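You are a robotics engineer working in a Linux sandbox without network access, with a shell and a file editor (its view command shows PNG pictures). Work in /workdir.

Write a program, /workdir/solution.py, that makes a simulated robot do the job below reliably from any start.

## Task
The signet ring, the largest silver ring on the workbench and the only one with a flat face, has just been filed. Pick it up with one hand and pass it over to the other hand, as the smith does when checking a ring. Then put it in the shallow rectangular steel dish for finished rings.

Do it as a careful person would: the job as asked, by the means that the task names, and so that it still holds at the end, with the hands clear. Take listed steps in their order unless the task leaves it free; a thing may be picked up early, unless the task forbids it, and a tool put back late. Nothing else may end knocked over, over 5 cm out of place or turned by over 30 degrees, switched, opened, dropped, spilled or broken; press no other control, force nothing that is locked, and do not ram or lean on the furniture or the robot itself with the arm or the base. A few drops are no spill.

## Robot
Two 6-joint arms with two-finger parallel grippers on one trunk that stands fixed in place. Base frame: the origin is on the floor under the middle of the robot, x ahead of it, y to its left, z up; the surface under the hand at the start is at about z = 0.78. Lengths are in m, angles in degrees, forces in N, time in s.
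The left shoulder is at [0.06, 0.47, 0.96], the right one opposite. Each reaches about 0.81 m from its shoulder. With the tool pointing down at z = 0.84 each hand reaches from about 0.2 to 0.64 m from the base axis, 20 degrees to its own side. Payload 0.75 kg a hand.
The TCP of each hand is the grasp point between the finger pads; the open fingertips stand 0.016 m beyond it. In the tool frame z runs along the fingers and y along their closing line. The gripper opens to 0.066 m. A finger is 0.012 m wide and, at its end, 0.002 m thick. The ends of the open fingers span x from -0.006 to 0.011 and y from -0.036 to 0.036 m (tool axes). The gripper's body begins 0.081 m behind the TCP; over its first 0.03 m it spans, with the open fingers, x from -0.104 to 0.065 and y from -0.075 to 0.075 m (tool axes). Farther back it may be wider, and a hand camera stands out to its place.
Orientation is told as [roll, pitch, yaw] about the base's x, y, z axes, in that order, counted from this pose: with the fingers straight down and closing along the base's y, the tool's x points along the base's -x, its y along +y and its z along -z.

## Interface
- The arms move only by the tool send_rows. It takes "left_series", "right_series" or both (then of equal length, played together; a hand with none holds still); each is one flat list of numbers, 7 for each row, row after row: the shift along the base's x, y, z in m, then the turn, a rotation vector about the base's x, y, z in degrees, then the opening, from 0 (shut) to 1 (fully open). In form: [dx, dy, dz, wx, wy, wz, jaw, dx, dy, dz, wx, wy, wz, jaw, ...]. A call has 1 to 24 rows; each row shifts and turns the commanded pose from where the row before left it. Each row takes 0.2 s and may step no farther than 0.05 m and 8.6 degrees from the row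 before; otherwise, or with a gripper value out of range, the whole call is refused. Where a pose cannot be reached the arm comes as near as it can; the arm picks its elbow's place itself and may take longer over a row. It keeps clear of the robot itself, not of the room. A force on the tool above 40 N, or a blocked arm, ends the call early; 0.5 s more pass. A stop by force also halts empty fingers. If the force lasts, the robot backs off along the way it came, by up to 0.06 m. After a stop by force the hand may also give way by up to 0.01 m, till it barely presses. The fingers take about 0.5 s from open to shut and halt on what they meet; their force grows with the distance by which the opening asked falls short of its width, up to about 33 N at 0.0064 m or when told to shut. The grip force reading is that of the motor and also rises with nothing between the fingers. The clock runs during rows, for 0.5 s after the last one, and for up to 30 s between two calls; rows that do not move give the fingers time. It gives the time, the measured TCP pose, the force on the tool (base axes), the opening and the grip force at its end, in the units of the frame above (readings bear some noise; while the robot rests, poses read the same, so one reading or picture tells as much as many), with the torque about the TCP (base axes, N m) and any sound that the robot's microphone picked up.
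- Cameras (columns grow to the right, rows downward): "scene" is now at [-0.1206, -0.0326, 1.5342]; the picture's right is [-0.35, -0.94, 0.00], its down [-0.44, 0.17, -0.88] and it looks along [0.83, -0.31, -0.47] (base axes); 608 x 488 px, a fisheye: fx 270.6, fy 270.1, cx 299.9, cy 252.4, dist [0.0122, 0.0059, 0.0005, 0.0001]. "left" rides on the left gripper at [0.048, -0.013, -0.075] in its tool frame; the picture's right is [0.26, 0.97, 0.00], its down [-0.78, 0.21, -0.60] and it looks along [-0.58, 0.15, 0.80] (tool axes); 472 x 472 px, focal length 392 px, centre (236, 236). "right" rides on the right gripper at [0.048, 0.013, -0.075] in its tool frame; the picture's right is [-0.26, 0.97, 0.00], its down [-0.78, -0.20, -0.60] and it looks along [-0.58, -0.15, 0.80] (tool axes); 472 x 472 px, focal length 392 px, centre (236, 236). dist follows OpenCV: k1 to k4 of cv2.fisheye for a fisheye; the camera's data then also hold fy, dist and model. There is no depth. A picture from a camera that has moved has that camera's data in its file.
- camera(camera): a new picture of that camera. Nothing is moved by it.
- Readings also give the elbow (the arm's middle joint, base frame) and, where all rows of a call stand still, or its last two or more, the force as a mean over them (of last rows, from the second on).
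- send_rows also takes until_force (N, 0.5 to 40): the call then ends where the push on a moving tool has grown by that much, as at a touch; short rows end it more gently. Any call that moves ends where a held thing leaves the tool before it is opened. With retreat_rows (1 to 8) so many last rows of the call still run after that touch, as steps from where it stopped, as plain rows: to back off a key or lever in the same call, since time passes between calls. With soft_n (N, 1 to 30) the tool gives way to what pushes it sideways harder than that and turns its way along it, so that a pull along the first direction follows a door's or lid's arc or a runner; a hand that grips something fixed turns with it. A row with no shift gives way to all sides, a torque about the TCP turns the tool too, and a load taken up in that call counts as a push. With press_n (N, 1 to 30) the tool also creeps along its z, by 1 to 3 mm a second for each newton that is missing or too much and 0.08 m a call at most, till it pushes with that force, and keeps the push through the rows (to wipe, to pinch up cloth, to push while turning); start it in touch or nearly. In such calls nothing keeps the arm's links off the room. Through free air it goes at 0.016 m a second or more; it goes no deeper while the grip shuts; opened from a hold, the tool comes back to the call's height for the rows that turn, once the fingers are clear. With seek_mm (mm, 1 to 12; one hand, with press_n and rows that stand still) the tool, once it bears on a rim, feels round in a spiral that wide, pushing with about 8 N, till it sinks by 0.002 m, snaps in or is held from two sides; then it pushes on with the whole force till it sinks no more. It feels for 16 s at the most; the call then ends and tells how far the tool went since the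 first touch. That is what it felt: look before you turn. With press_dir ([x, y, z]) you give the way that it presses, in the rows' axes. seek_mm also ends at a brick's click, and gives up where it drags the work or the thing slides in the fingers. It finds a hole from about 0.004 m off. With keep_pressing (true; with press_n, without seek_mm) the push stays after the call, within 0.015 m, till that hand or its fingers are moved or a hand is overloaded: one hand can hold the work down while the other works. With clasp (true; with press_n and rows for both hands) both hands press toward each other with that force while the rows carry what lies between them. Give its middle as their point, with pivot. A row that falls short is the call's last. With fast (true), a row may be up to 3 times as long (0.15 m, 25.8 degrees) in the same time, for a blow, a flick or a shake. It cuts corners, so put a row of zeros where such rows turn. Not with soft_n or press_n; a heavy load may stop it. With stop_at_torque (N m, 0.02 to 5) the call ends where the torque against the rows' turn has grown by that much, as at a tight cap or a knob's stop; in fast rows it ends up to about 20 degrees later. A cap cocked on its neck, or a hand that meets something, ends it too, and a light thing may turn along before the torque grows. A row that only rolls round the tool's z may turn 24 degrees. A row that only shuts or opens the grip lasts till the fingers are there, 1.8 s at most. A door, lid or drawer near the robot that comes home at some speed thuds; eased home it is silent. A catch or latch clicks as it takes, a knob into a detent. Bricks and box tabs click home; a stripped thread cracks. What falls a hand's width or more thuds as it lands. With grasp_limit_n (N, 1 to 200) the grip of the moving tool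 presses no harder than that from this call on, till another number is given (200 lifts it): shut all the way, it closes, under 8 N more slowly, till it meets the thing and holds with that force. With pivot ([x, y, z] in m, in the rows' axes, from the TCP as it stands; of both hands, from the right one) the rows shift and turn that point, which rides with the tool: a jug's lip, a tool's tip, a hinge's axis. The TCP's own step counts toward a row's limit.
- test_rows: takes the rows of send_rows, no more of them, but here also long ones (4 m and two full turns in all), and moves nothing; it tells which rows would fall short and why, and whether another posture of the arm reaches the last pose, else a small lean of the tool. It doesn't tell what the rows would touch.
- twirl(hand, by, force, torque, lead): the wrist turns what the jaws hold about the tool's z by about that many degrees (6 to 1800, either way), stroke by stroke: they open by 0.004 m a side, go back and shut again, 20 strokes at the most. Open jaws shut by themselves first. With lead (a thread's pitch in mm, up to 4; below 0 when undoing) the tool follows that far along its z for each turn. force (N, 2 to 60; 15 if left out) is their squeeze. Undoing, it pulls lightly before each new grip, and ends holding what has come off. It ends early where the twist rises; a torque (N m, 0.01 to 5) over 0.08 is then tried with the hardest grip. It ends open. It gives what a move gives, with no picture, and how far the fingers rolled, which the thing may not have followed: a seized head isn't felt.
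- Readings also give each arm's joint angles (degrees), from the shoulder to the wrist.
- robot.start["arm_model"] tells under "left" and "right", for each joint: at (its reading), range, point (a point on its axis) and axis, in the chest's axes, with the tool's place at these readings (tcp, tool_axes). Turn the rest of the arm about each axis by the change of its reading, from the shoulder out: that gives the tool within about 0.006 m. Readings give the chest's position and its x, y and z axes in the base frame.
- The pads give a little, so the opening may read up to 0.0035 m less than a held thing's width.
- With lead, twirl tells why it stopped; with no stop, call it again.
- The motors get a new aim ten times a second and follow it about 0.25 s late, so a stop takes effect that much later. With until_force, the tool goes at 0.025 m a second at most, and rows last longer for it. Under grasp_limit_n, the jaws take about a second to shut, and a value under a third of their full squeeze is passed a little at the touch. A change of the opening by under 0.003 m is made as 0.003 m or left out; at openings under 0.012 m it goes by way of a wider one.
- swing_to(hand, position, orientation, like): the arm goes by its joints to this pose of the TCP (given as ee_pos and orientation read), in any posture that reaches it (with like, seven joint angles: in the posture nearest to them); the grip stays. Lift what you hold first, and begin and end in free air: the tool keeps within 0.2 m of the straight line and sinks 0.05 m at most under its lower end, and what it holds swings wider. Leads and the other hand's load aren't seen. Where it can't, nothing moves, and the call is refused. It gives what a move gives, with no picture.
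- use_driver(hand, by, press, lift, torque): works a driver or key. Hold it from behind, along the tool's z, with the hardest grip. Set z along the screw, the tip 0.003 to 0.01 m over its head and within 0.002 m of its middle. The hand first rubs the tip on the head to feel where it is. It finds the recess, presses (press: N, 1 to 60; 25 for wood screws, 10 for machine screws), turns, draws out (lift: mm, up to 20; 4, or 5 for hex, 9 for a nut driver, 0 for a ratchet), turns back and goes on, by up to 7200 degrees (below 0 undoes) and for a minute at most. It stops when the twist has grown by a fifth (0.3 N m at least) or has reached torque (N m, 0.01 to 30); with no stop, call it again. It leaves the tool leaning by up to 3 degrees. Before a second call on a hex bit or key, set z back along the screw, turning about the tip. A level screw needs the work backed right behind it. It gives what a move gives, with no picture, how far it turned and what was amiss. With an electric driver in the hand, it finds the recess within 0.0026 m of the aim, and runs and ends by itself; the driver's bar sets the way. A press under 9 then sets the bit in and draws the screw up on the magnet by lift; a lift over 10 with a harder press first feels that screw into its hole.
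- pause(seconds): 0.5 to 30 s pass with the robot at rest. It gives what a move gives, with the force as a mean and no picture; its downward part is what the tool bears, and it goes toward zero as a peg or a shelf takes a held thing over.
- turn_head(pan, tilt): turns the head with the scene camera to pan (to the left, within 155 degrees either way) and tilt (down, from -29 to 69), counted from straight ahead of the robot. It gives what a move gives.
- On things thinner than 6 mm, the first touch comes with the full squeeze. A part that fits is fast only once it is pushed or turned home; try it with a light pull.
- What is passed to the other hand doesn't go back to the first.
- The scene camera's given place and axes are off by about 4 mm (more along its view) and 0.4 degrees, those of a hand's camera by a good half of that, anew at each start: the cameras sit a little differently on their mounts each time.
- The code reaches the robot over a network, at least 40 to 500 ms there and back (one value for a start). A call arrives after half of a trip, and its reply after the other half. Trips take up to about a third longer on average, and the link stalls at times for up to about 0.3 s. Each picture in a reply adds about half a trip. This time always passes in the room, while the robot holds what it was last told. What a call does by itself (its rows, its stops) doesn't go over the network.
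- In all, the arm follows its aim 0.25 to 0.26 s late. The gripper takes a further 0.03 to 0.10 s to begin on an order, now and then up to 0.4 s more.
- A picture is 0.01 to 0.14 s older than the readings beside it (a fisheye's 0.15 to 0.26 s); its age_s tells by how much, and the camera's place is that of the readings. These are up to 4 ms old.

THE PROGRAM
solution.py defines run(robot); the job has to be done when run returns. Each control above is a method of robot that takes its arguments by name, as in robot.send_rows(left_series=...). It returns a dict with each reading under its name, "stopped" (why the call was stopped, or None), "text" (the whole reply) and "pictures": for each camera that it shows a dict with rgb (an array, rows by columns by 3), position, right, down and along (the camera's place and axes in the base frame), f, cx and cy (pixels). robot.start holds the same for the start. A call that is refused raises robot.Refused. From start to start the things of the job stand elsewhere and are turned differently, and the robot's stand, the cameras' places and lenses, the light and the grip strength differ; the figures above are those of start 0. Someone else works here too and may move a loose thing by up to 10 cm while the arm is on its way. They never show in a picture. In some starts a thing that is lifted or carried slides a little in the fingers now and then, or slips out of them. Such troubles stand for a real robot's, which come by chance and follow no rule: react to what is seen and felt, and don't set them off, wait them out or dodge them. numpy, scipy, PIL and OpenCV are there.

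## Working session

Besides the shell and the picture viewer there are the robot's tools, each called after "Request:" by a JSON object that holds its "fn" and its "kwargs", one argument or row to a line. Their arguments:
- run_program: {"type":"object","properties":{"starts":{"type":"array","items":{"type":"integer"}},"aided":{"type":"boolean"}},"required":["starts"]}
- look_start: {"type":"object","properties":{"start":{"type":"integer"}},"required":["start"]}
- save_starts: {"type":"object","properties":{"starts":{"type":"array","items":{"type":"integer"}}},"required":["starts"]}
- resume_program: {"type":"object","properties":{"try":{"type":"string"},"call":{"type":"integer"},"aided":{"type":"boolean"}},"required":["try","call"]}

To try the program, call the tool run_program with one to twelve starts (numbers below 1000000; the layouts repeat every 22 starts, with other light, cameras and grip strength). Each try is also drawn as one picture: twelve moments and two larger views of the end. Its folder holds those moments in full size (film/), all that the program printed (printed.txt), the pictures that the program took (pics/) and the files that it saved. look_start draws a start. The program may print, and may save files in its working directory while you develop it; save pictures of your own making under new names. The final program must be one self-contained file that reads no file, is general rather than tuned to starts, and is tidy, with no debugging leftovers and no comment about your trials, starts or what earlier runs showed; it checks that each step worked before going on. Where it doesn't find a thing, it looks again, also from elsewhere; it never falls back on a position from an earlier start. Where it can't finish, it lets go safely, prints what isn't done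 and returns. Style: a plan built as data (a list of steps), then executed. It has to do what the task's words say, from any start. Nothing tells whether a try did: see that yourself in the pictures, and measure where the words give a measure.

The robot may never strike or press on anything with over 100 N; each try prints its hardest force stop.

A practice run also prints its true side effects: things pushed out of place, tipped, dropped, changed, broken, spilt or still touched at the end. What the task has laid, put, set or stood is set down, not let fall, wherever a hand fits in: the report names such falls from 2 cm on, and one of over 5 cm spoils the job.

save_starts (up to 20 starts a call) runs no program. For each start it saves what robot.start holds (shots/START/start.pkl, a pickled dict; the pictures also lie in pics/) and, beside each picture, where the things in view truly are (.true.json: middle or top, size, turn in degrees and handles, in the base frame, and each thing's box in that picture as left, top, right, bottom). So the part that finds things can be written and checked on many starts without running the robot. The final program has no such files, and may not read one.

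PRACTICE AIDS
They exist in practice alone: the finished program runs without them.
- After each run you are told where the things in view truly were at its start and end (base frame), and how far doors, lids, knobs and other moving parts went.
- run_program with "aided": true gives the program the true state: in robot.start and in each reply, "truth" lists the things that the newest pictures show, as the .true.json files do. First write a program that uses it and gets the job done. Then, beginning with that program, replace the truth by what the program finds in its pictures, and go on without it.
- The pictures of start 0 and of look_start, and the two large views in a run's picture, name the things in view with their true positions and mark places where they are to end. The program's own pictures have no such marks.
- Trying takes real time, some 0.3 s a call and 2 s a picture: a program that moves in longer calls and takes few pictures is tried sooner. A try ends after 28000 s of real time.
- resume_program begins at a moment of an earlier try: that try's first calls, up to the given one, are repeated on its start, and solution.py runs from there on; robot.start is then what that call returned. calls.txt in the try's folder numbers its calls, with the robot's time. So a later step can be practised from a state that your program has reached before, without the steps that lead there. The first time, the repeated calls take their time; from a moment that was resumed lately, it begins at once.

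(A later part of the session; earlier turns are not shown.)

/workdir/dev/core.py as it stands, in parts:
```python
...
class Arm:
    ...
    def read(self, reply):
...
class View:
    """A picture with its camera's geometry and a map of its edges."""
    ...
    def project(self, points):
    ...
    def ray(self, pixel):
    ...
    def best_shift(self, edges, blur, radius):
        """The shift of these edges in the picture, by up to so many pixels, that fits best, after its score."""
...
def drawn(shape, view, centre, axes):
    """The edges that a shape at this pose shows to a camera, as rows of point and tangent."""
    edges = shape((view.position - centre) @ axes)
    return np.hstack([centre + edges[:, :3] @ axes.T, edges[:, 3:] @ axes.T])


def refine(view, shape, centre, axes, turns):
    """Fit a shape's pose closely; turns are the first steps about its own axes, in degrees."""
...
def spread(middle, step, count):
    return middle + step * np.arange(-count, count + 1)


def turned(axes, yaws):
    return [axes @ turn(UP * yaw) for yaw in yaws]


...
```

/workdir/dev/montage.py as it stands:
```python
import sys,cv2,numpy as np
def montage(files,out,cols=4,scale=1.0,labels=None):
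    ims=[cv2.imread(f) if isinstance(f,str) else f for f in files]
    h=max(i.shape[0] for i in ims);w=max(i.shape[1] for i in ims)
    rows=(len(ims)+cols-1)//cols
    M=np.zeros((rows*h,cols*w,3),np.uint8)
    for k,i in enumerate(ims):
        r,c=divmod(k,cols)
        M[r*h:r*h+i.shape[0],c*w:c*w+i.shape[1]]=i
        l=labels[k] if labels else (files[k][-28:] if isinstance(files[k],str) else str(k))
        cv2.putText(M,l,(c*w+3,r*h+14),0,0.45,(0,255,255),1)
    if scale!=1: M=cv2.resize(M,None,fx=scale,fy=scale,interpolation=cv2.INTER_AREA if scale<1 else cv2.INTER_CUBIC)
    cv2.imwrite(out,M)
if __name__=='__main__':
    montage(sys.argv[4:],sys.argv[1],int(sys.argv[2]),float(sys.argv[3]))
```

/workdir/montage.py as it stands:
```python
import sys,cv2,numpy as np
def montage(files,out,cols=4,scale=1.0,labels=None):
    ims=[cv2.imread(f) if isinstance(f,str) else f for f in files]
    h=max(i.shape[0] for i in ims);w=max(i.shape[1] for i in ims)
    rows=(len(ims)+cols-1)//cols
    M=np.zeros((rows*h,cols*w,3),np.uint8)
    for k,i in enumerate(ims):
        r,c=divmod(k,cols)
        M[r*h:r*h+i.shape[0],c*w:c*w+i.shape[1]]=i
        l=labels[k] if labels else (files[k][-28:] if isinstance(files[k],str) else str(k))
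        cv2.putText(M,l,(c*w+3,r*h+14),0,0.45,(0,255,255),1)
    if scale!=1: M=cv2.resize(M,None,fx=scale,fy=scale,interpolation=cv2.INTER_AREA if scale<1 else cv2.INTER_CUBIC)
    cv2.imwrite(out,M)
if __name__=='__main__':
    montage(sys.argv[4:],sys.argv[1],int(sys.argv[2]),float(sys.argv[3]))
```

```bash
cd /workdir && cat dev/logger.py dev/brief.py dev/showfit.py dev/data.py dev/base.py; ls runs; ls runs/013_start8; cat runs/013_start8/o.txt | head -120
```

```text
# ---- development wrapper ----
import pickle as _pickle, sys as _sys
class _Log:
    def __init__(s,robot):
        s._r=robot; s.start=robot.start; s.Refused=robot.Refused; s.log=[('start',{},robot.start)]; s.tag=''; s.fits=[]; s.txt=[]; s.known={}
    def __getattr__(s,name):
        f=getattr(s._r,name)
        def g(**k):
            rep=f(**k); s.log.append((name+':'+s.tag,k,rep))
            for t in rep.get('truth',[]): s.known[t['name']]=t
            if rep.get('stopped') or 'out of reach' in rep.get('text','') or 'short' in rep.get('text',''): s.say('   !! '+str(rep.get('stopped'))+' | '+rep['text'][:300].replace('\n',' '))
            return rep
        return g
    def say(s,t): s.txt.append(f'{len(s.log)-1:3d} {t}')
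_run=run
def run(robot):
    global locate
    np.set_printoptions(precision=1,suppress=True,linewidth=200)
    r=_Log(robot); loc=locate
    def locate(view,shape,guesses,*a,**k):
        f=loc(view,shape,guesses,*a,**k); who=_sys._getframe(1).f_code.co_name
        r.fits.append((len(r.log)-1,r.tag,who,shape.__name__,view.position.copy(),np.packbits(view.hidden>0),tuple(f),guesses,a[0]))
        t=r.known.get({'ring_shape':'polished signet ring','dish_shape':'steel dish'}.get(shape.__name__))
        r.say(f'   {who} {f.score:.2f} at {f.centre*1e3} moved {(f.centre-np.mean(guesses,0))*1e3} axis {f.axes[:,2]*57.3}'+(f" true {t['centre']} tilt {t['tilt']}" if t else ''))
        return f
    def wrap(cls,name,fmt):
        f=getattr(cls,name)
        def g(self,*a,**k):
            o=f(self,*a,**k); r.say(fmt(self,a,o)); return o
        setattr(cls,name,g)
    wrap(Arm,'move',lambda s,a,o:f'   move {s.side[0]} to {np.array(a[0])*1e3} err {(s.position-a[0])*1e3} {"" if o else "FAIL"} w {s.width*1e3:.1f}')
    wrap(Arm,'grip',lambda s,a,o:f'   grip {s.side[0]} {a[0]:.3f} -> {s.width*1e3:.1f}')
    wrap(Hand,'note',lambda s,a,o:f'   in {s.side[0]} hand {s.ring.centre*1e3} axis {s.ring.axes[:,2]*57.3}')
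    def tagged(st):
        def g(job):
            r.tag=st.name; r.say('== '+st.name); o=st.action(job)
            if not o: r.say('== FAILED '+st.name)
            return o
        return st._replace(action=g)
    keep=PLAN[:]; PLAN[:]=[tagged(s) for s in PLAN]
    try: _run(r)
    finally:
        PLAN[:]=keep; locate=loc
        _pickle.dump(r.log,open('log.pkl','wb')); _pickle.dump(r.fits,open('fits.pkl','wb')); open('o.txt','w').write('\n'.join(r.txt)+'\n')
import sys,re,glob
for d in sys.argv[1:]:
    L=open(d+'/o.txt').read().split('\n');sc={};out=[];st=''
    for l in L:
        m=re.match(r'\s*(\d+)\s+(\w+) (-?\d\.\d\d) at',l)
        if '== ' in l and 'FAILED' not in l: st=l.split('== ')[1].split()[0]
        if m: sc.setdefault(st+'.'+m[2].replace('follow_','f').replace('seek_','s'),[]).append(m[3][1:] if m[3][0]=='0' else m[3])
        if 'FAIL' in l or '!!' in l: out.append(re.sub(r'\s+',' ',l)[:110])
        if ' in l hand' in l or ' in r hand' in l: sc.setdefault('in',[]).append(l.split()[2]+re.sub(r'\s+',' ',l.split('hand')[1].split('axis')[0]).replace('[ ','[').strip())
    print('#',d,L[-2].split()[0],'calls |',' '.join(k+':'+','.join(v) for k,v in sc.items()))
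    for o in out: print('    ',o)
# showfit.py out cols crop(0=full) run:idx[,idx..] ...
exec(open('dev/core.py').read())
import pickle,sys
from montage import montage
ims=[];lab=[];crop=int(sys.argv[3])
for a in sys.argv[4:]:
    d,idx=a.split(':');log=pickle.load(open(f'runs/{d}/log.pkl','rb'));fits=pickle.load(open(f'runs/{d}/fits.pkl','rb'))
    for i in map(int,idx.split(',')):
        n,k,r=log[i];v=View(r['pictures'][k['camera']]);F=[f for f in fits if f[0]==i and f[3]!='<lambda>']
        im=np.ascontiguousarray(v.rgb[:,:,::-1]);q=np.zeros((0,2));kk=1;sc=0
        if F:
            f=F[-1];v.position=f[4];sc,c,A=f[6];q=v.project(drawn(globals()[f[3]],v,c,A)[::2,:3])
            if crop:
                u=v.project(c);im=cv2.getRectSubPix(im,(crop,crop),(float(u[0]),float(u[1])));q=q-u+(crop-1)/2;kk=472/crop
        im=np.clip(im*(100/max(np.median(im),60)),0,255).astype(np.uint8);im=cv2.resize(im,None,fx=kk,fy=kk,interpolation=cv2.INTER_CUBIC)
        for p in np.clip((q+0.5)*kk-0.5,-999,9999): cv2.circle(im,tuple(np.rint(p).astype(int)),1,(0,0,255),-1)
        ims.append(im);lab.append(f'{d} #{i} {sc:.2f}')
montage(ims,sys.argv[1],int(sys.argv[2]),1,lab)
import pickle,re,glob
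def pics(pattern,runs):
    """yield (run,index,tag,picture,last readings,truth dict)"""
    for d in runs:
        rd={};known={}
        for i,(n,k,r) in enumerate(pickle.load(open(d+'/log.pkl','rb'))):
            if 'left_width' in r: rd=r
            for t in r.get('truth',[]): known[t['name']]=t
            if n.startswith('camera') and re.fullmatch(pattern,k['camera']+':'+n[7:]):
                yield d.split('/')[-1],i,n[7:],r['pictures'][k['camera']],rd,dict(known)
exec(open('dev/arm.py').read()+open('dev/vis.py').read()+open('dev/shapes.py').read())
from data import pics
from montage import montage
import glob,time,pickle,json,sys
np.set_printoptions(precision=1,suppress=True,linewidth=200)
def overlay(v,shape,c,A,size=None,k=1):
    im=np.ascontiguousarray(v.rgb[:,:,::-1]);q=v.project(drawn(shape,v,c,A)[:,:3])
    if size:
        u=v.project(c);im=cv2.getRectSubPix(im,(size,size),(float(u[0]),float(u[1])));q=q-u+(size-1)/2
    im=np.clip(im*(100/max(np.median(im),50)),0,255).astype(np.uint8);im=cv2.resize(im,None,fx=k,fy=k,interpolation=cv2.INTER_CUBIC)
    for p in np.clip((q+0.5)*k-0.5,-999,9999): cv2.circle(im,tuple(np.rint(p).astype(int)),1,(0,0,255),-1)
    return im
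def hideself(v,rd,side):
    R=Rotation.from_euler("xyz",rd[side+"_orientation"],degrees=True).as_matrix()@TOOL_DOWN;P=np.array(rd[side+'_ee_pos'])+R@TIP
    for g in(-1,1): v.hide(P+np.vstack([finger_corners(rd[side+'_width'],g,b) for b in(0,0.07)])@R.T)
002_start1
004_start0
005_start0
006_start2
007_start2
007_start5
007_start8
008_start14
009_start1
009_start13
009_start20
009_start6
010_start1
010_start6
011_start1
011_start6
012_start1
013_start0
013_start2
013_start3
013_start4
013_start5
013_start7
013_start8
013_start9
calls.txt
film
film.png
fits.pkl
log.pkl
o.txt
pics
printed.txt
solution.py
  0 == get ready
  2    move l to [400. 400. 930.] err [-2.6 -0.2  6.4]  w 44.0
  3    calibrate 0.97 at [399.4 398.  934.8] moved [ 2.4 -1.8 -1.8] axis [ 23.5  -6.  -51.9]
  4    move r to [ 400. -400.  930.] err [-5.3  0.   0.6]  w 44.0
  5    calibrate 0.89 at [ 391.8 -399.2  930.4] moved [-2.7  0.8  0.1] axis [ 22.8   5.5 -52.3]
  5 == find the dish
  7    move r to [ 531.  -210.3  907.4] err [ -1.5  -1.5 -11.2]  w 44.0
  8    move r to [ 531.  -210.3  907.4] err [ 1.4  2.3 -1.4]  w 44.0
  9    seek_dish 0.74 at [ 606.4 -174.8  796. ] moved [11.4  0.2 -2. ] axis [ 0.1  0.8 57.3] true [0.607, -0.175, 0.789] tilt 0
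  9    follow_dish 0.74 at [ 606.4 -174.8  796. ] moved [-0.  0. -0.] axis [ 0.1  0.8 57.3] true [0.607, -0.175, 0.789] tilt 0
  9 == pick up the ring
 10    move r to [ 400. -400.  930.] err [ 2.   1.5 11. ]  w 44.0
 12    move l to [501.7 145.9 874.6] err [ -4.5   0.8 -16.9]  w 44.0
 13    move l to [501.7 145.9 874.6] err [ 0.8 -0.  -0.7]  w 44.0
 14    seek_ring 0.52 at [550.  100.  786.6] moved [-7.5 -5.   1.1] axis [ 0.9  0.1 57.3] true [0.552, 0.1, 0.786] tilt 1
 14    follow_ring 0.52 at [550.3  99.8 786.1] moved [ 0.3 -0.1 -0.5] axis [ 0.6 -0.1 57.3] true [0.552, 0.1, 0.786] tilt 1
 15    move l to [529.5 115.5 832.9] err [-1.1 -0.7 -0.3]  w 44.0
 16    follow_ring 0.48 at [549.  103.8 789.3] moved [-1.3  3.9  3.2] axis [ 0.9 -2.2 57.2] true [0.552, 0.1, 0.786] tilt 1
 17    move l to [528.2 119.5 836. ] err [-0.9  0.4 -1.9]  w 44.0
 18    follow_ring 0.44 at [548.8 103.3 789.1] moved [-0.2 -0.5 -0.2] axis [ 1.3 -1.7 57.3] true [0.552, 0.1, 0.786] tilt 1
 19    move l to [542.7 107.8 808. ] err [0.6 0.2 1.7]  w 44.0
 20    follow_ring 0.72 at [552.  103.6 787. ] moved [ 3.2  0.4 -2.1] axis [-0.9  0.4 57.3] true [0.552, 0.1, 0.786] tilt 1
 21    move l to [545.9 108.2 806. ] err [-0.6 -0.9  0.4]  w 44.0
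 22    follow_ring 0.77 at [551.8 103.5 787.4] moved [-0.2 -0.2  0.4] axis [-0.9  0.4 57.3] true [0.552, 0.1, 0.786] tilt 1
 23    move l to [553.1 102.4 786.4] err [-0.6  0.9 -0.3]  w 44.0
 24    follow_ring 0.84 at [552.5 104.3 787. ] moved [ 0.7  0.8 -0.4] axis [ 0.   1.1 57.3] true [0.552, 0.1, 0.786] tilt 1
 25    grip l 0.000 -> 22.7
 25    in l hand [ 2.1  0.  -1.3] axis [-24.    0.7 -52. ]
 26    move l to [547.6 108.  834.8] err [ 1.1 -1.4 -3.2]  w 22.7
 27    follow_ring 0.36 at [549.1 105.5 830.6] moved [ 2.5 -2.4 -1.4] axis [-1.4  2.  57.2] true [0.548, 0.103, 0.831] tilt 1
 27    in l hand [-0.5 -0.4  1.4] axis [-22.4   0.5 -52.7]
 27 == hold the ring out
 28    move l to [470.   0. 920.] err [-6.1 -2.2  0.9]  w 22.7
 29    move l to [470.   0. 920.] err [-2.  -1.9  0.4]  w 22.7
 30    follow_ring 0.58 at [468.3  -1.5 921.1] moved [-0.9  1.5  0.2] axis [13.  55.8 -0.2] true [0.453, -0.011, 0.914] tilt 90
 30    in l hand [ 0.  -0.5 -0.2] axis [-23.6   0.1 -52.2]
 30 == take it with the other hand
 32    move r to [450.1 -79.2 974.8] err [ -3.1  -2.1 -17.9]  w 44.0
 33    move r to [450.1 -79.2 974.8] err [ 1.8  1.3 -0.7]  w 44.0
 34    seek_held_ring 0.66 at [444.4   9.7 890.5] moved [-23.9  11.2 -30.6] axis [18.  54.4 -0.4] true [0.454, -0.011, 0.915] tilt 90
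 34    follow_ring 0.66 at [444.5   8.1 892. ] moved [ 0.  -1.5  1.5] axis [18.2 54.3 -0.6] true [0.454, -0.011, 0.915] tilt 90
 35    move r to [435.2 -31.3 916.4] err [ 0.6 -3.1  2. ]  w 44.0
 36    move r to [435.2 -31.3 916.4] err [ 1.3 -0.8 -1.2]  w 44.0
 37    follow_ring 0.37 at [447.2  10.4 893.8] moved [2.8 2.2 1.8] axis [23.1 52.1  6.1] true [0.455, -0.011, 0.914] tilt 90
 38    move r to [442.7  -9.1 903. ] err [-0.1  1.9 -0.7]  w 44.0
 39    move r to [442.7  -9.1 903. ] err [-1.2  0.3 -2.3]  w 44.0
 40    move r to [442.7  -9.1 903. ] err [ 0.2 -0.4 -1.6]  w 44.0
 41    follow_ring 0.39 at [446.5   5.2 896.8] moved [-0.8 -5.1  3. ] axis [20.  53.4  5.6] true [0.455, -0.011, 0.914] tilt 90
 42    move r to [442.  -14.2 906. ] err [ 0.4 -0.8  0.4]  w 44.0
 43    follow_ring 0.39 at [446.7   7.6 894.9] moved [ 0.2  2.3 -1.9] axis [20.3 53.4  4.5] true [0.455, -0.011, 0.914] tilt 90
 44    move r to [442.2 -11.9 904.2] err [0.3 0.2 3.2]  w 44.0
 45    move r to [442.2 -11.9 904.2] err [0.1 0.2 0.9]  w 44.0
 46    follow_ring 0.38 at [446.9   6.3 895.5] moved [ 0.2 -1.2  0.6] axis [22.  52.7  4.3] true [0.455, -0.011, 0.913] tilt 90
 47    move r to [447.5   9.  894.2] err [-0.8 -1.  -2.6]  w 44.0
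 48    move r to [447.5   9.  894.2] err [ 0.7  1.  -0.2]  w 44.0
 49    follow_ring 0.28 at [446.3   2.9 894.8] moved [-0.6 -3.4 -0.7] axis [20.6 53.1  6.4] true [0.455, -0.011, 0.913] tilt 90
 50    grip r 0.044 -> 44.0
 51    move r to [429.9 -69.1 932.2] err [ 0.7 -0.4  0.8]  w 44.0
 51 == FAILED take it with the other hand
 51 == pick up the ring
 51 == hold the ring out
 52    move l to [470.   0. 920.] err [ 2.3  1.6 -2.9]  w 22.7
 53    follow_ring 0.50 at [471.7   2.5 917.3] moved [-0.6  0.5 -0.1] axis [11.1 56.2 -0.6] true [0.457, -0.008, 0.911] tilt 90
 53    in l hand [ 0.5 -0.4 -0.8] axis [-23.2   0.6 -52.4]
 53 == take it with the other hand
 54    move r to [456.3 -75.8 971. ] err [-2.4  2.3  0.3]  w 44.0
 55    seek_held_ring 0.63 at [447.9   2.2 898. ] moved [-23.8  -0.3 -19.2] axis [10.7 56.3 -0.6] true [0.457, -0.008, 0.911] tilt 90
 55    follow_ring 0.63 at [448.    2.  898.2] moved [ 0.1 -0.2  0.2] axis [10.9 56.3 -0.6] true [0.457, -0.008, 0.911] tilt 90
 56    move r to [440.2 -37.8 922.6] err [ 0.7 -1.4 -1.4]  w 44.0
 57    follow_ring 0.53 at [448.9  -6.1 910.2] moved [ 1.  -8.1 11.9] axis [14.9 55.3 -0.1] true [0.457, -0.008, 0.912] tilt 90
 58    move r to [441.1 -45.8 934.6] err [ 0.5  0.4 -0.5]  w 44.0
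 59    follow_ring 0.52 at [449.3  -5.2 909.5] moved [ 0.4  1.  -0.7] axis [15.3 55.2 -0.6] true [0.457, -0.008, 0.913] tilt 90
 60    move r to [445.5 -24.7 918.8] err [ 0.4 -1.3  1.2]  w 44.0
 61    move r to [445.5 -24.7 918.8] err [ 0.7 -0.1  0.9]  w 44.0
 62    follow_ring 0.49 at [449.7  -4.6 910. ] moved [0.4 0.5 0.5] axis [13.8 55.6 -0.9] true [0.457, -0.008, 0.913] tilt 90
 63    move r to [450.3  -2.  908.8] err [-0.8  0.3 -0.8]  w 44.0
 64    follow_ring 0.51 at [449.9  -5.3 912. ] moved [ 0.2 -0.7  1.9] axis [14.4 55.5 -0.8] true [0.457, -0.008, 0.914] tilt 90
 65    move r to [450.5  -2.7 910.7] err [ 0.5  0.6 -2.6]  w 44.0
 66    move r to [450.5  -2.7 910.7] err [ 0.1 -0.1 -1. ]  w 44.0
 67    follow_ring 0.49 at [450.2  -5.7 912.7] moved [ 0.2 -0.3  0.7] axis [14.5 55.4 -0.8] true [0.457, -0.008, 0.915] tilt 90
 68    move r to [450.7  -3.  911.4] err [-0.5 -0.2  0.5]  w 44.0
 69    follow_ring 0.49 at [450.   -5.9 913.6] moved [-0.2 -0.3  0.9] axis [14.  55.6 -0.5] true [0.457, -0.008, 0.915] tilt 90
 70    grip r 0.000 -> 22.1
 70    in r hand [-0.2 -0.1 -2.6] axis [23.6  3.  52.1]
 70 == let go with the first hand
 71    grip l 0.044 -> 43.7
 72    move l to [454.6  79.7 921.8] err [-0.8  0.4  4.7]  w 43.7
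 73    grip r 0.000 -> 22.1
 74    follow_ring 0.34 at [450.2  -5.8 914.3] moved [0.7 1.4 0.2] axis [13.4 55.7 -1.5] true [0.457, -0.009, 0.917] tilt 90
 74    in r hand [ 0.6  0.4 -1.3] axis [22.6  2.5 52.6]
 75    move l to [400. 400. 930.] err [ 8.8  3.5 15.5]  w 43.7
 75 == have it in the second hand
 75 == set it in the dish
 77    move r to [ 542.1 -209.5  905.4] err [-6.7 -3.6 -8.3]  w 22.1
 78    move r to [ 542.1 -209.5  905.4] err [0.2 0.1 0.2]  w 22.1
 79    follow_ring 0.51 at [ 540.6 -209.4  906.8] moved [ 0.  -0.1 -0. ] axis [  0.8   3.5 -57.2] true [0.543, -0.21, 0.907] tilt 176
 79    in r hand [ 0.6  0.3 -1.3] axis [22.2  3.2 52.7]
 80    seek_dish 0.58 at [ 606.8 -175.2  795. ] moved [ 0.4 -0.4 -1. ] axis [-0.8  0.1 57.3] true [0.607, -0.175, 0.789] tilt 0
 80    follow_dish 0.59 at [ 606.8 -175.1  794.9] moved [ 0.   0.1 -0.1] axis [-0.9  0.3 57.3] true [0.607, -0.175, 0.789] tilt 0
 81    move r to [ 581.9 -188.9  849.8] err [ 0.1 -0.   1.5]  w 22.1
 82    follow_dish 0.52 at [ 605.8 -174.   796. ] moved [-1.   1.1  1. ] axis [ 0.2  0.7 57.3] true [0.607, -0.175, 0.789] tilt 0
 83    move r to [ 602.2 -176.4  817.9] err [-1.5 -0.8  0.7]  w 22.1
 84    follow_dish 0.32 at [ 605.6 -173.8  796.2] moved [-0.2  0.2  0.2] axis [-0.1  0.6 57.3] true [0.607, -0.175, 0.789] tilt 0
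 85    follow_ring 0.47 at [ 599.9 -177.   819.5] moved [ 0.4 -0.1 -0.4] axis [  0.6   2.4 -57.2] true [0.602, -0.178, 0.82] tilt 176
 85    in r hand [ 0.5  0.1 -0.8] axis [22.6  1.6 52.6]
 86    move r to [ 606.3 -173.5  787.6] err [0.4 0.5 1.4]  w 21.8
 87    grip r 0.034 -> 33.9
 88    move r to [ 606.7 -172.8  828.9] err [-1.4 -1.  -8.9]  w 33.9
 88 == see it lie in the dish
 89    move r to [ 544.8 -206.8  885.3] err [4.2 2.  6.8]  w 44.0
 90    move r to [ 544.8 -206.8  885.3] err [-0.1 -0.6  1.5]  w 44.0
 91    follow_dish 0.70 at [ 605.8 -174.7  796. ] moved [ 0.2 -0.9 -0.2] axis [ 0.5  1.2 57.3] true [0.607, -0.175, 0.789] tilt 0
 91    seek_ring 0.65 at [ 604.2 -175.3  790.6] moved [-1.6 -0.6  5.6] axis [-0.8  0.5 57.3] true [0.608, -0.174, 0.79] tilt 179
 91    follow_ring 0.66 at [ 604.3 -175.3  790.4] moved [ 0.1  0.1 -0.2] axis [-0.8  0.4 57.3] true [0.608, -0.174, 0.79] tilt 179
 91 == withdraw
 92    move r to [ 400. -400.  930.] err [ 3.1 -0.5  7.9]  w 44.0
```

```bash
cd /workdir && python dev/showfit.py viz/a.png 3 0 013_start8:34,37,49,55,57,69
```

```text
(no output)
```

View /workdir/viz/a.png

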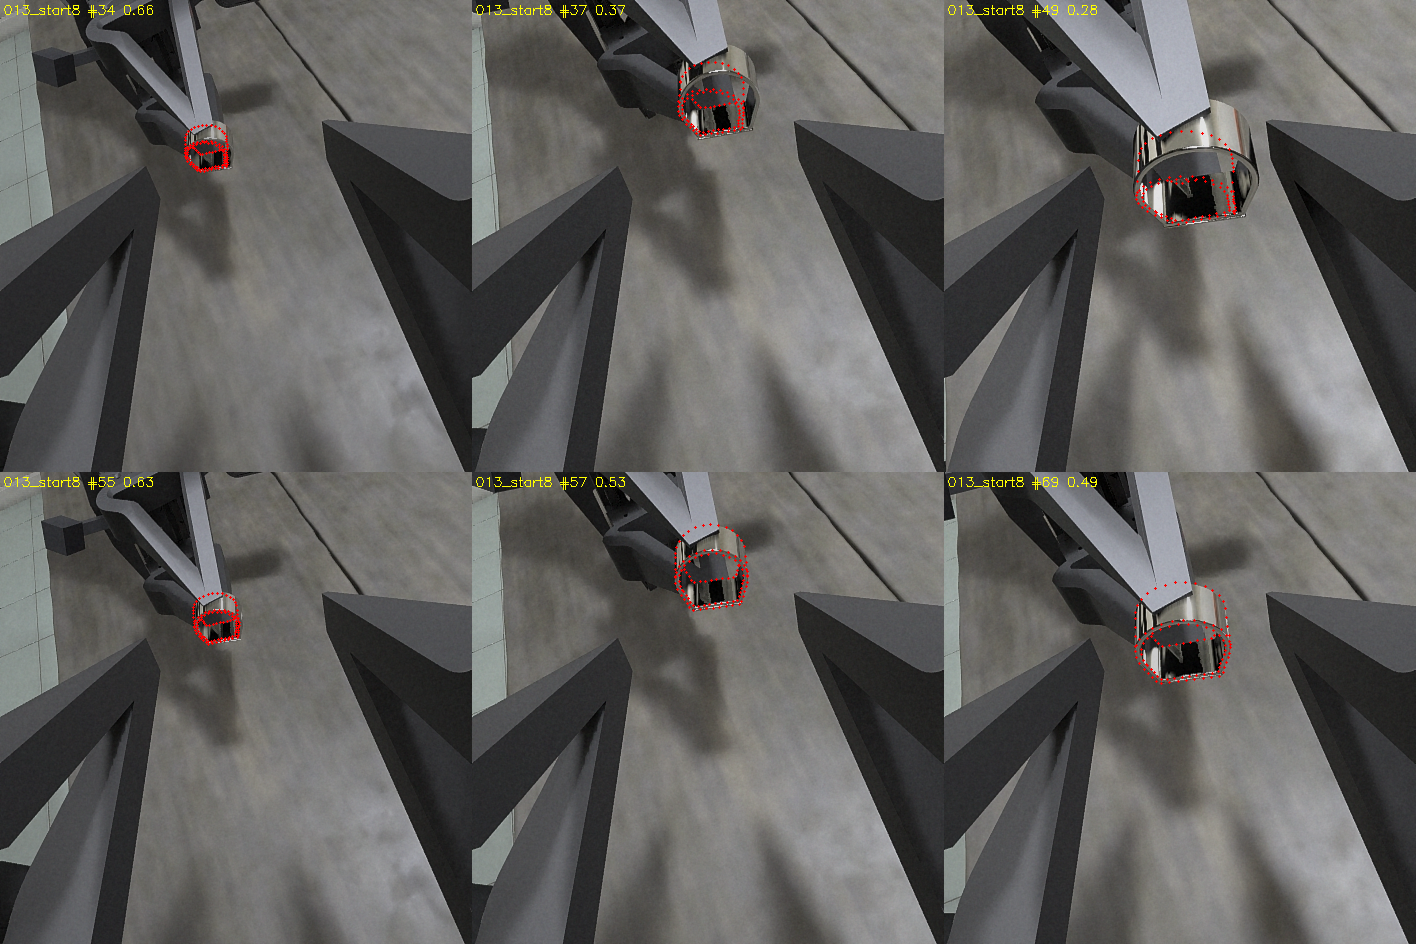

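```bash
cd /workdir && cat > dev/w1.py <<'EOF'
exec(open('dev/core.py').read())
import pickle,sys,glob,time
np.set_printoptions(precision=1,suppress=True,linewidth=200)
def cases(runs,shape='ring_shape'):
    for d in runs:
        log=pickle.load(open(f'{d}/log.pkl','rb'));fits=pickle.load(open(f'{d}/fits.pkl','rb'))
        last={}
        for f in fits:
            if f[3]==shape: last[f[0]]=f
        for i,f in last.items():
            n,k,r=log[i];p=r['pictures'][k['camera']]
            yield d.split('/')[-1],i,f,p
def mkview(f,p):
    v=View(p);v.position=f[4];v.hidden=np.unpackbits(f[5])[:472*472].reshape(472,472);return v
if __name__=='__main__':
  for d,i,f,p in cases(sorted(glob.glob(sys.argv[1]))):
    v=mkview(f,p);sc,c,A=f[6];t=time.time()
    out=[]
    for dep in np.arange(0.76,1.25,0.04):
        g=v.position+dep*(c-v.position);hits=[]
        px,dist=v.project(g),np.linalg.norm(g-v.position)
        for ax in turned(A,spread(0,8,2)):
            s,sh=v.best_shift(drawn(ring_shape,v,g,ax),1.8,int(0.01*392/dist)+2);hits.append((s,v.position+v.ray(px+sh)*dist,ax))
        out.append(max(hits,key=lambda h:h[0]))
    fit=max([refine(v,ring_shape,h[1],h[2],(2,2,5)) for h in sorted(out,key=lambda h:-h[0])[:6]],key=lambda s:s.score)
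    d0=np.linalg.norm(c-v.position);d1=np.linalg.norm(fit.centre-v.position)
    print(d,i,f[1][:8],f'd {d0*1e3:.0f} s {sc:.2f} -> {fit.score:.2f} dd {(d1-d0)*1e3:+.1f}',' '.join(f'{h[0]*100:.0f}' for h in out),'***' if abs(d1-d0)>0.003 else '',flush=True)
EOF
time python dev/w1.py 'runs/013_start8'
```

```text
013_start8 14 pick up  d 212 s 0.52 -> 0.53 dd +0.4 20 26 32 37 40 45 46 44 41 37 33 30 27 
013_start8 16 pick up  d 151 s 0.48 -> 0.48 dd -0.2 15 20 22 27 31 36 40 38 35 30 26 22 17 
013_start8 18 pick up  d 155 s 0.44 -> 0.44 dd +0.2 15 18 22 27 34 36 39 37 33 28 23 19 17 
013_start8 20 pick up  d 127 s 0.72 -> 0.72 dd +0.0 20 21 23 27 36 50 61 58 52 43 37 28 25 
013_start8 22 pick up  d 123 s 0.77 -> 0.77 dd -0.2 19 20 23 28 38 52 63 61 54 43 36 27 25 
013_start8 24 pick up  d 104 s 0.84 -> 0.84 dd -0.1 17 17 21 27 37 50 66 59 50 38 30 24 25 
013_start8 27 pick up  d 106 s 0.36 -> 0.36 dd +0.2 5 7 9 12 16 22 23 20 18 15 15 13 12 
013_start8 30 hold the d 105 s 0.58 -> 0.58 dd +0.2 15 15 14 13 20 31 38 36 32 27 23 23 22 
013_start8 34 take it  d 218 s 0.66 -> 0.66 dd +0.2 21 29 41 48 49 51 55 54 51 49 44 38 33 
013_start8 37 take it  d 145 s 0.37 -> 0.38 dd +26.1 22 24 24 24 26 30 31 27 25 25 26 26 27 ***
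013_start8 41 take it  d 113 s 0.39 -> 0.42 dd +15.4 23 23 22 21 25 27 31 26 20 21 23 24 22 ***
013_start8 43 take it  d 124 s 0.39 -> 0.42 dd +27.9 22 24 23 22 25 27 29 25 21 22 24 24 26 ***
013_start8 46 take it  d 119 s 0.38 -> 0.42 dd +25.1 21 22 21 20 23 25 28 25 23 21 23 23 23 ***
013_start8 49 take it  d 94 s 0.28 -> 0.33 dd +22.6 16 20 21 21 20 23 22 21 19 18 18 20 24 ***
013_start8 53 hold the d 104 s 0.50 -> 0.50 dd +0.0 12 12 12 12 17 26 34 33 29 25 20 17 16 
013_start8 55 take it  d 204 s 0.63 -> 0.63 dd -0.2 17 17 21 33 42 48 51 51 50 45 41 38 34 
013_start8 57 take it  d 131 s 0.53 -> 0.53 dd -0.1 11 11 13 16 23 32 42 41 35 31 30 29 28 
013_start8 59 take it  d 146 s 0.52 -> 0.52 dd +0.0 14 12 12 14 21 33 40 40 37 35 35 35 35 
013_start8 62 take it  d 121 s 0.49 -> 0.49 dd +0.0 13 10 12 15 22 33 40 39 37 36 34 33 31 
013_start8 64 take it  d 94 s 0.51 -> 0.51 dd +0.0 11 11 12 17 21 27 40 38 36 33 31 28 28 
013_start8 67 take it  d 95 s 0.49 -> 0.49 dd +0.0 12 12 12 16 20 27 38 38 36 34 34 32 29 
013_start8 69 take it  d 97 s 0.49 -> 0.49 dd +0.0 12 12 13 17 20 26 39 40 36 35 32 31 30 
013_start8 74 let go w d 98 s 0.34 -> 0.34 dd +0.0 7 7 8 8 11 16 23 24 20 17 14 12 11 
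013_start8 79 set it i d 98 s 0.51 -> 0.51 dd +0.1 8 9 9 9 15 26 36 32 24 17 15 15 14 
013_start8 85 set it i d 99 s 0.47 -> 0.47 dd +0.0 7 7 8 12 18 27 34 33 27 23 17 15 14 
013_start8 91 see it l d 216 s 0.66 -> 0.66 dd +0.0 12 14 19 26 38 47 51 49 42 33 28 27 26 
real	0m12.619s
user	0m12.684s
sys	0m0.092s
```

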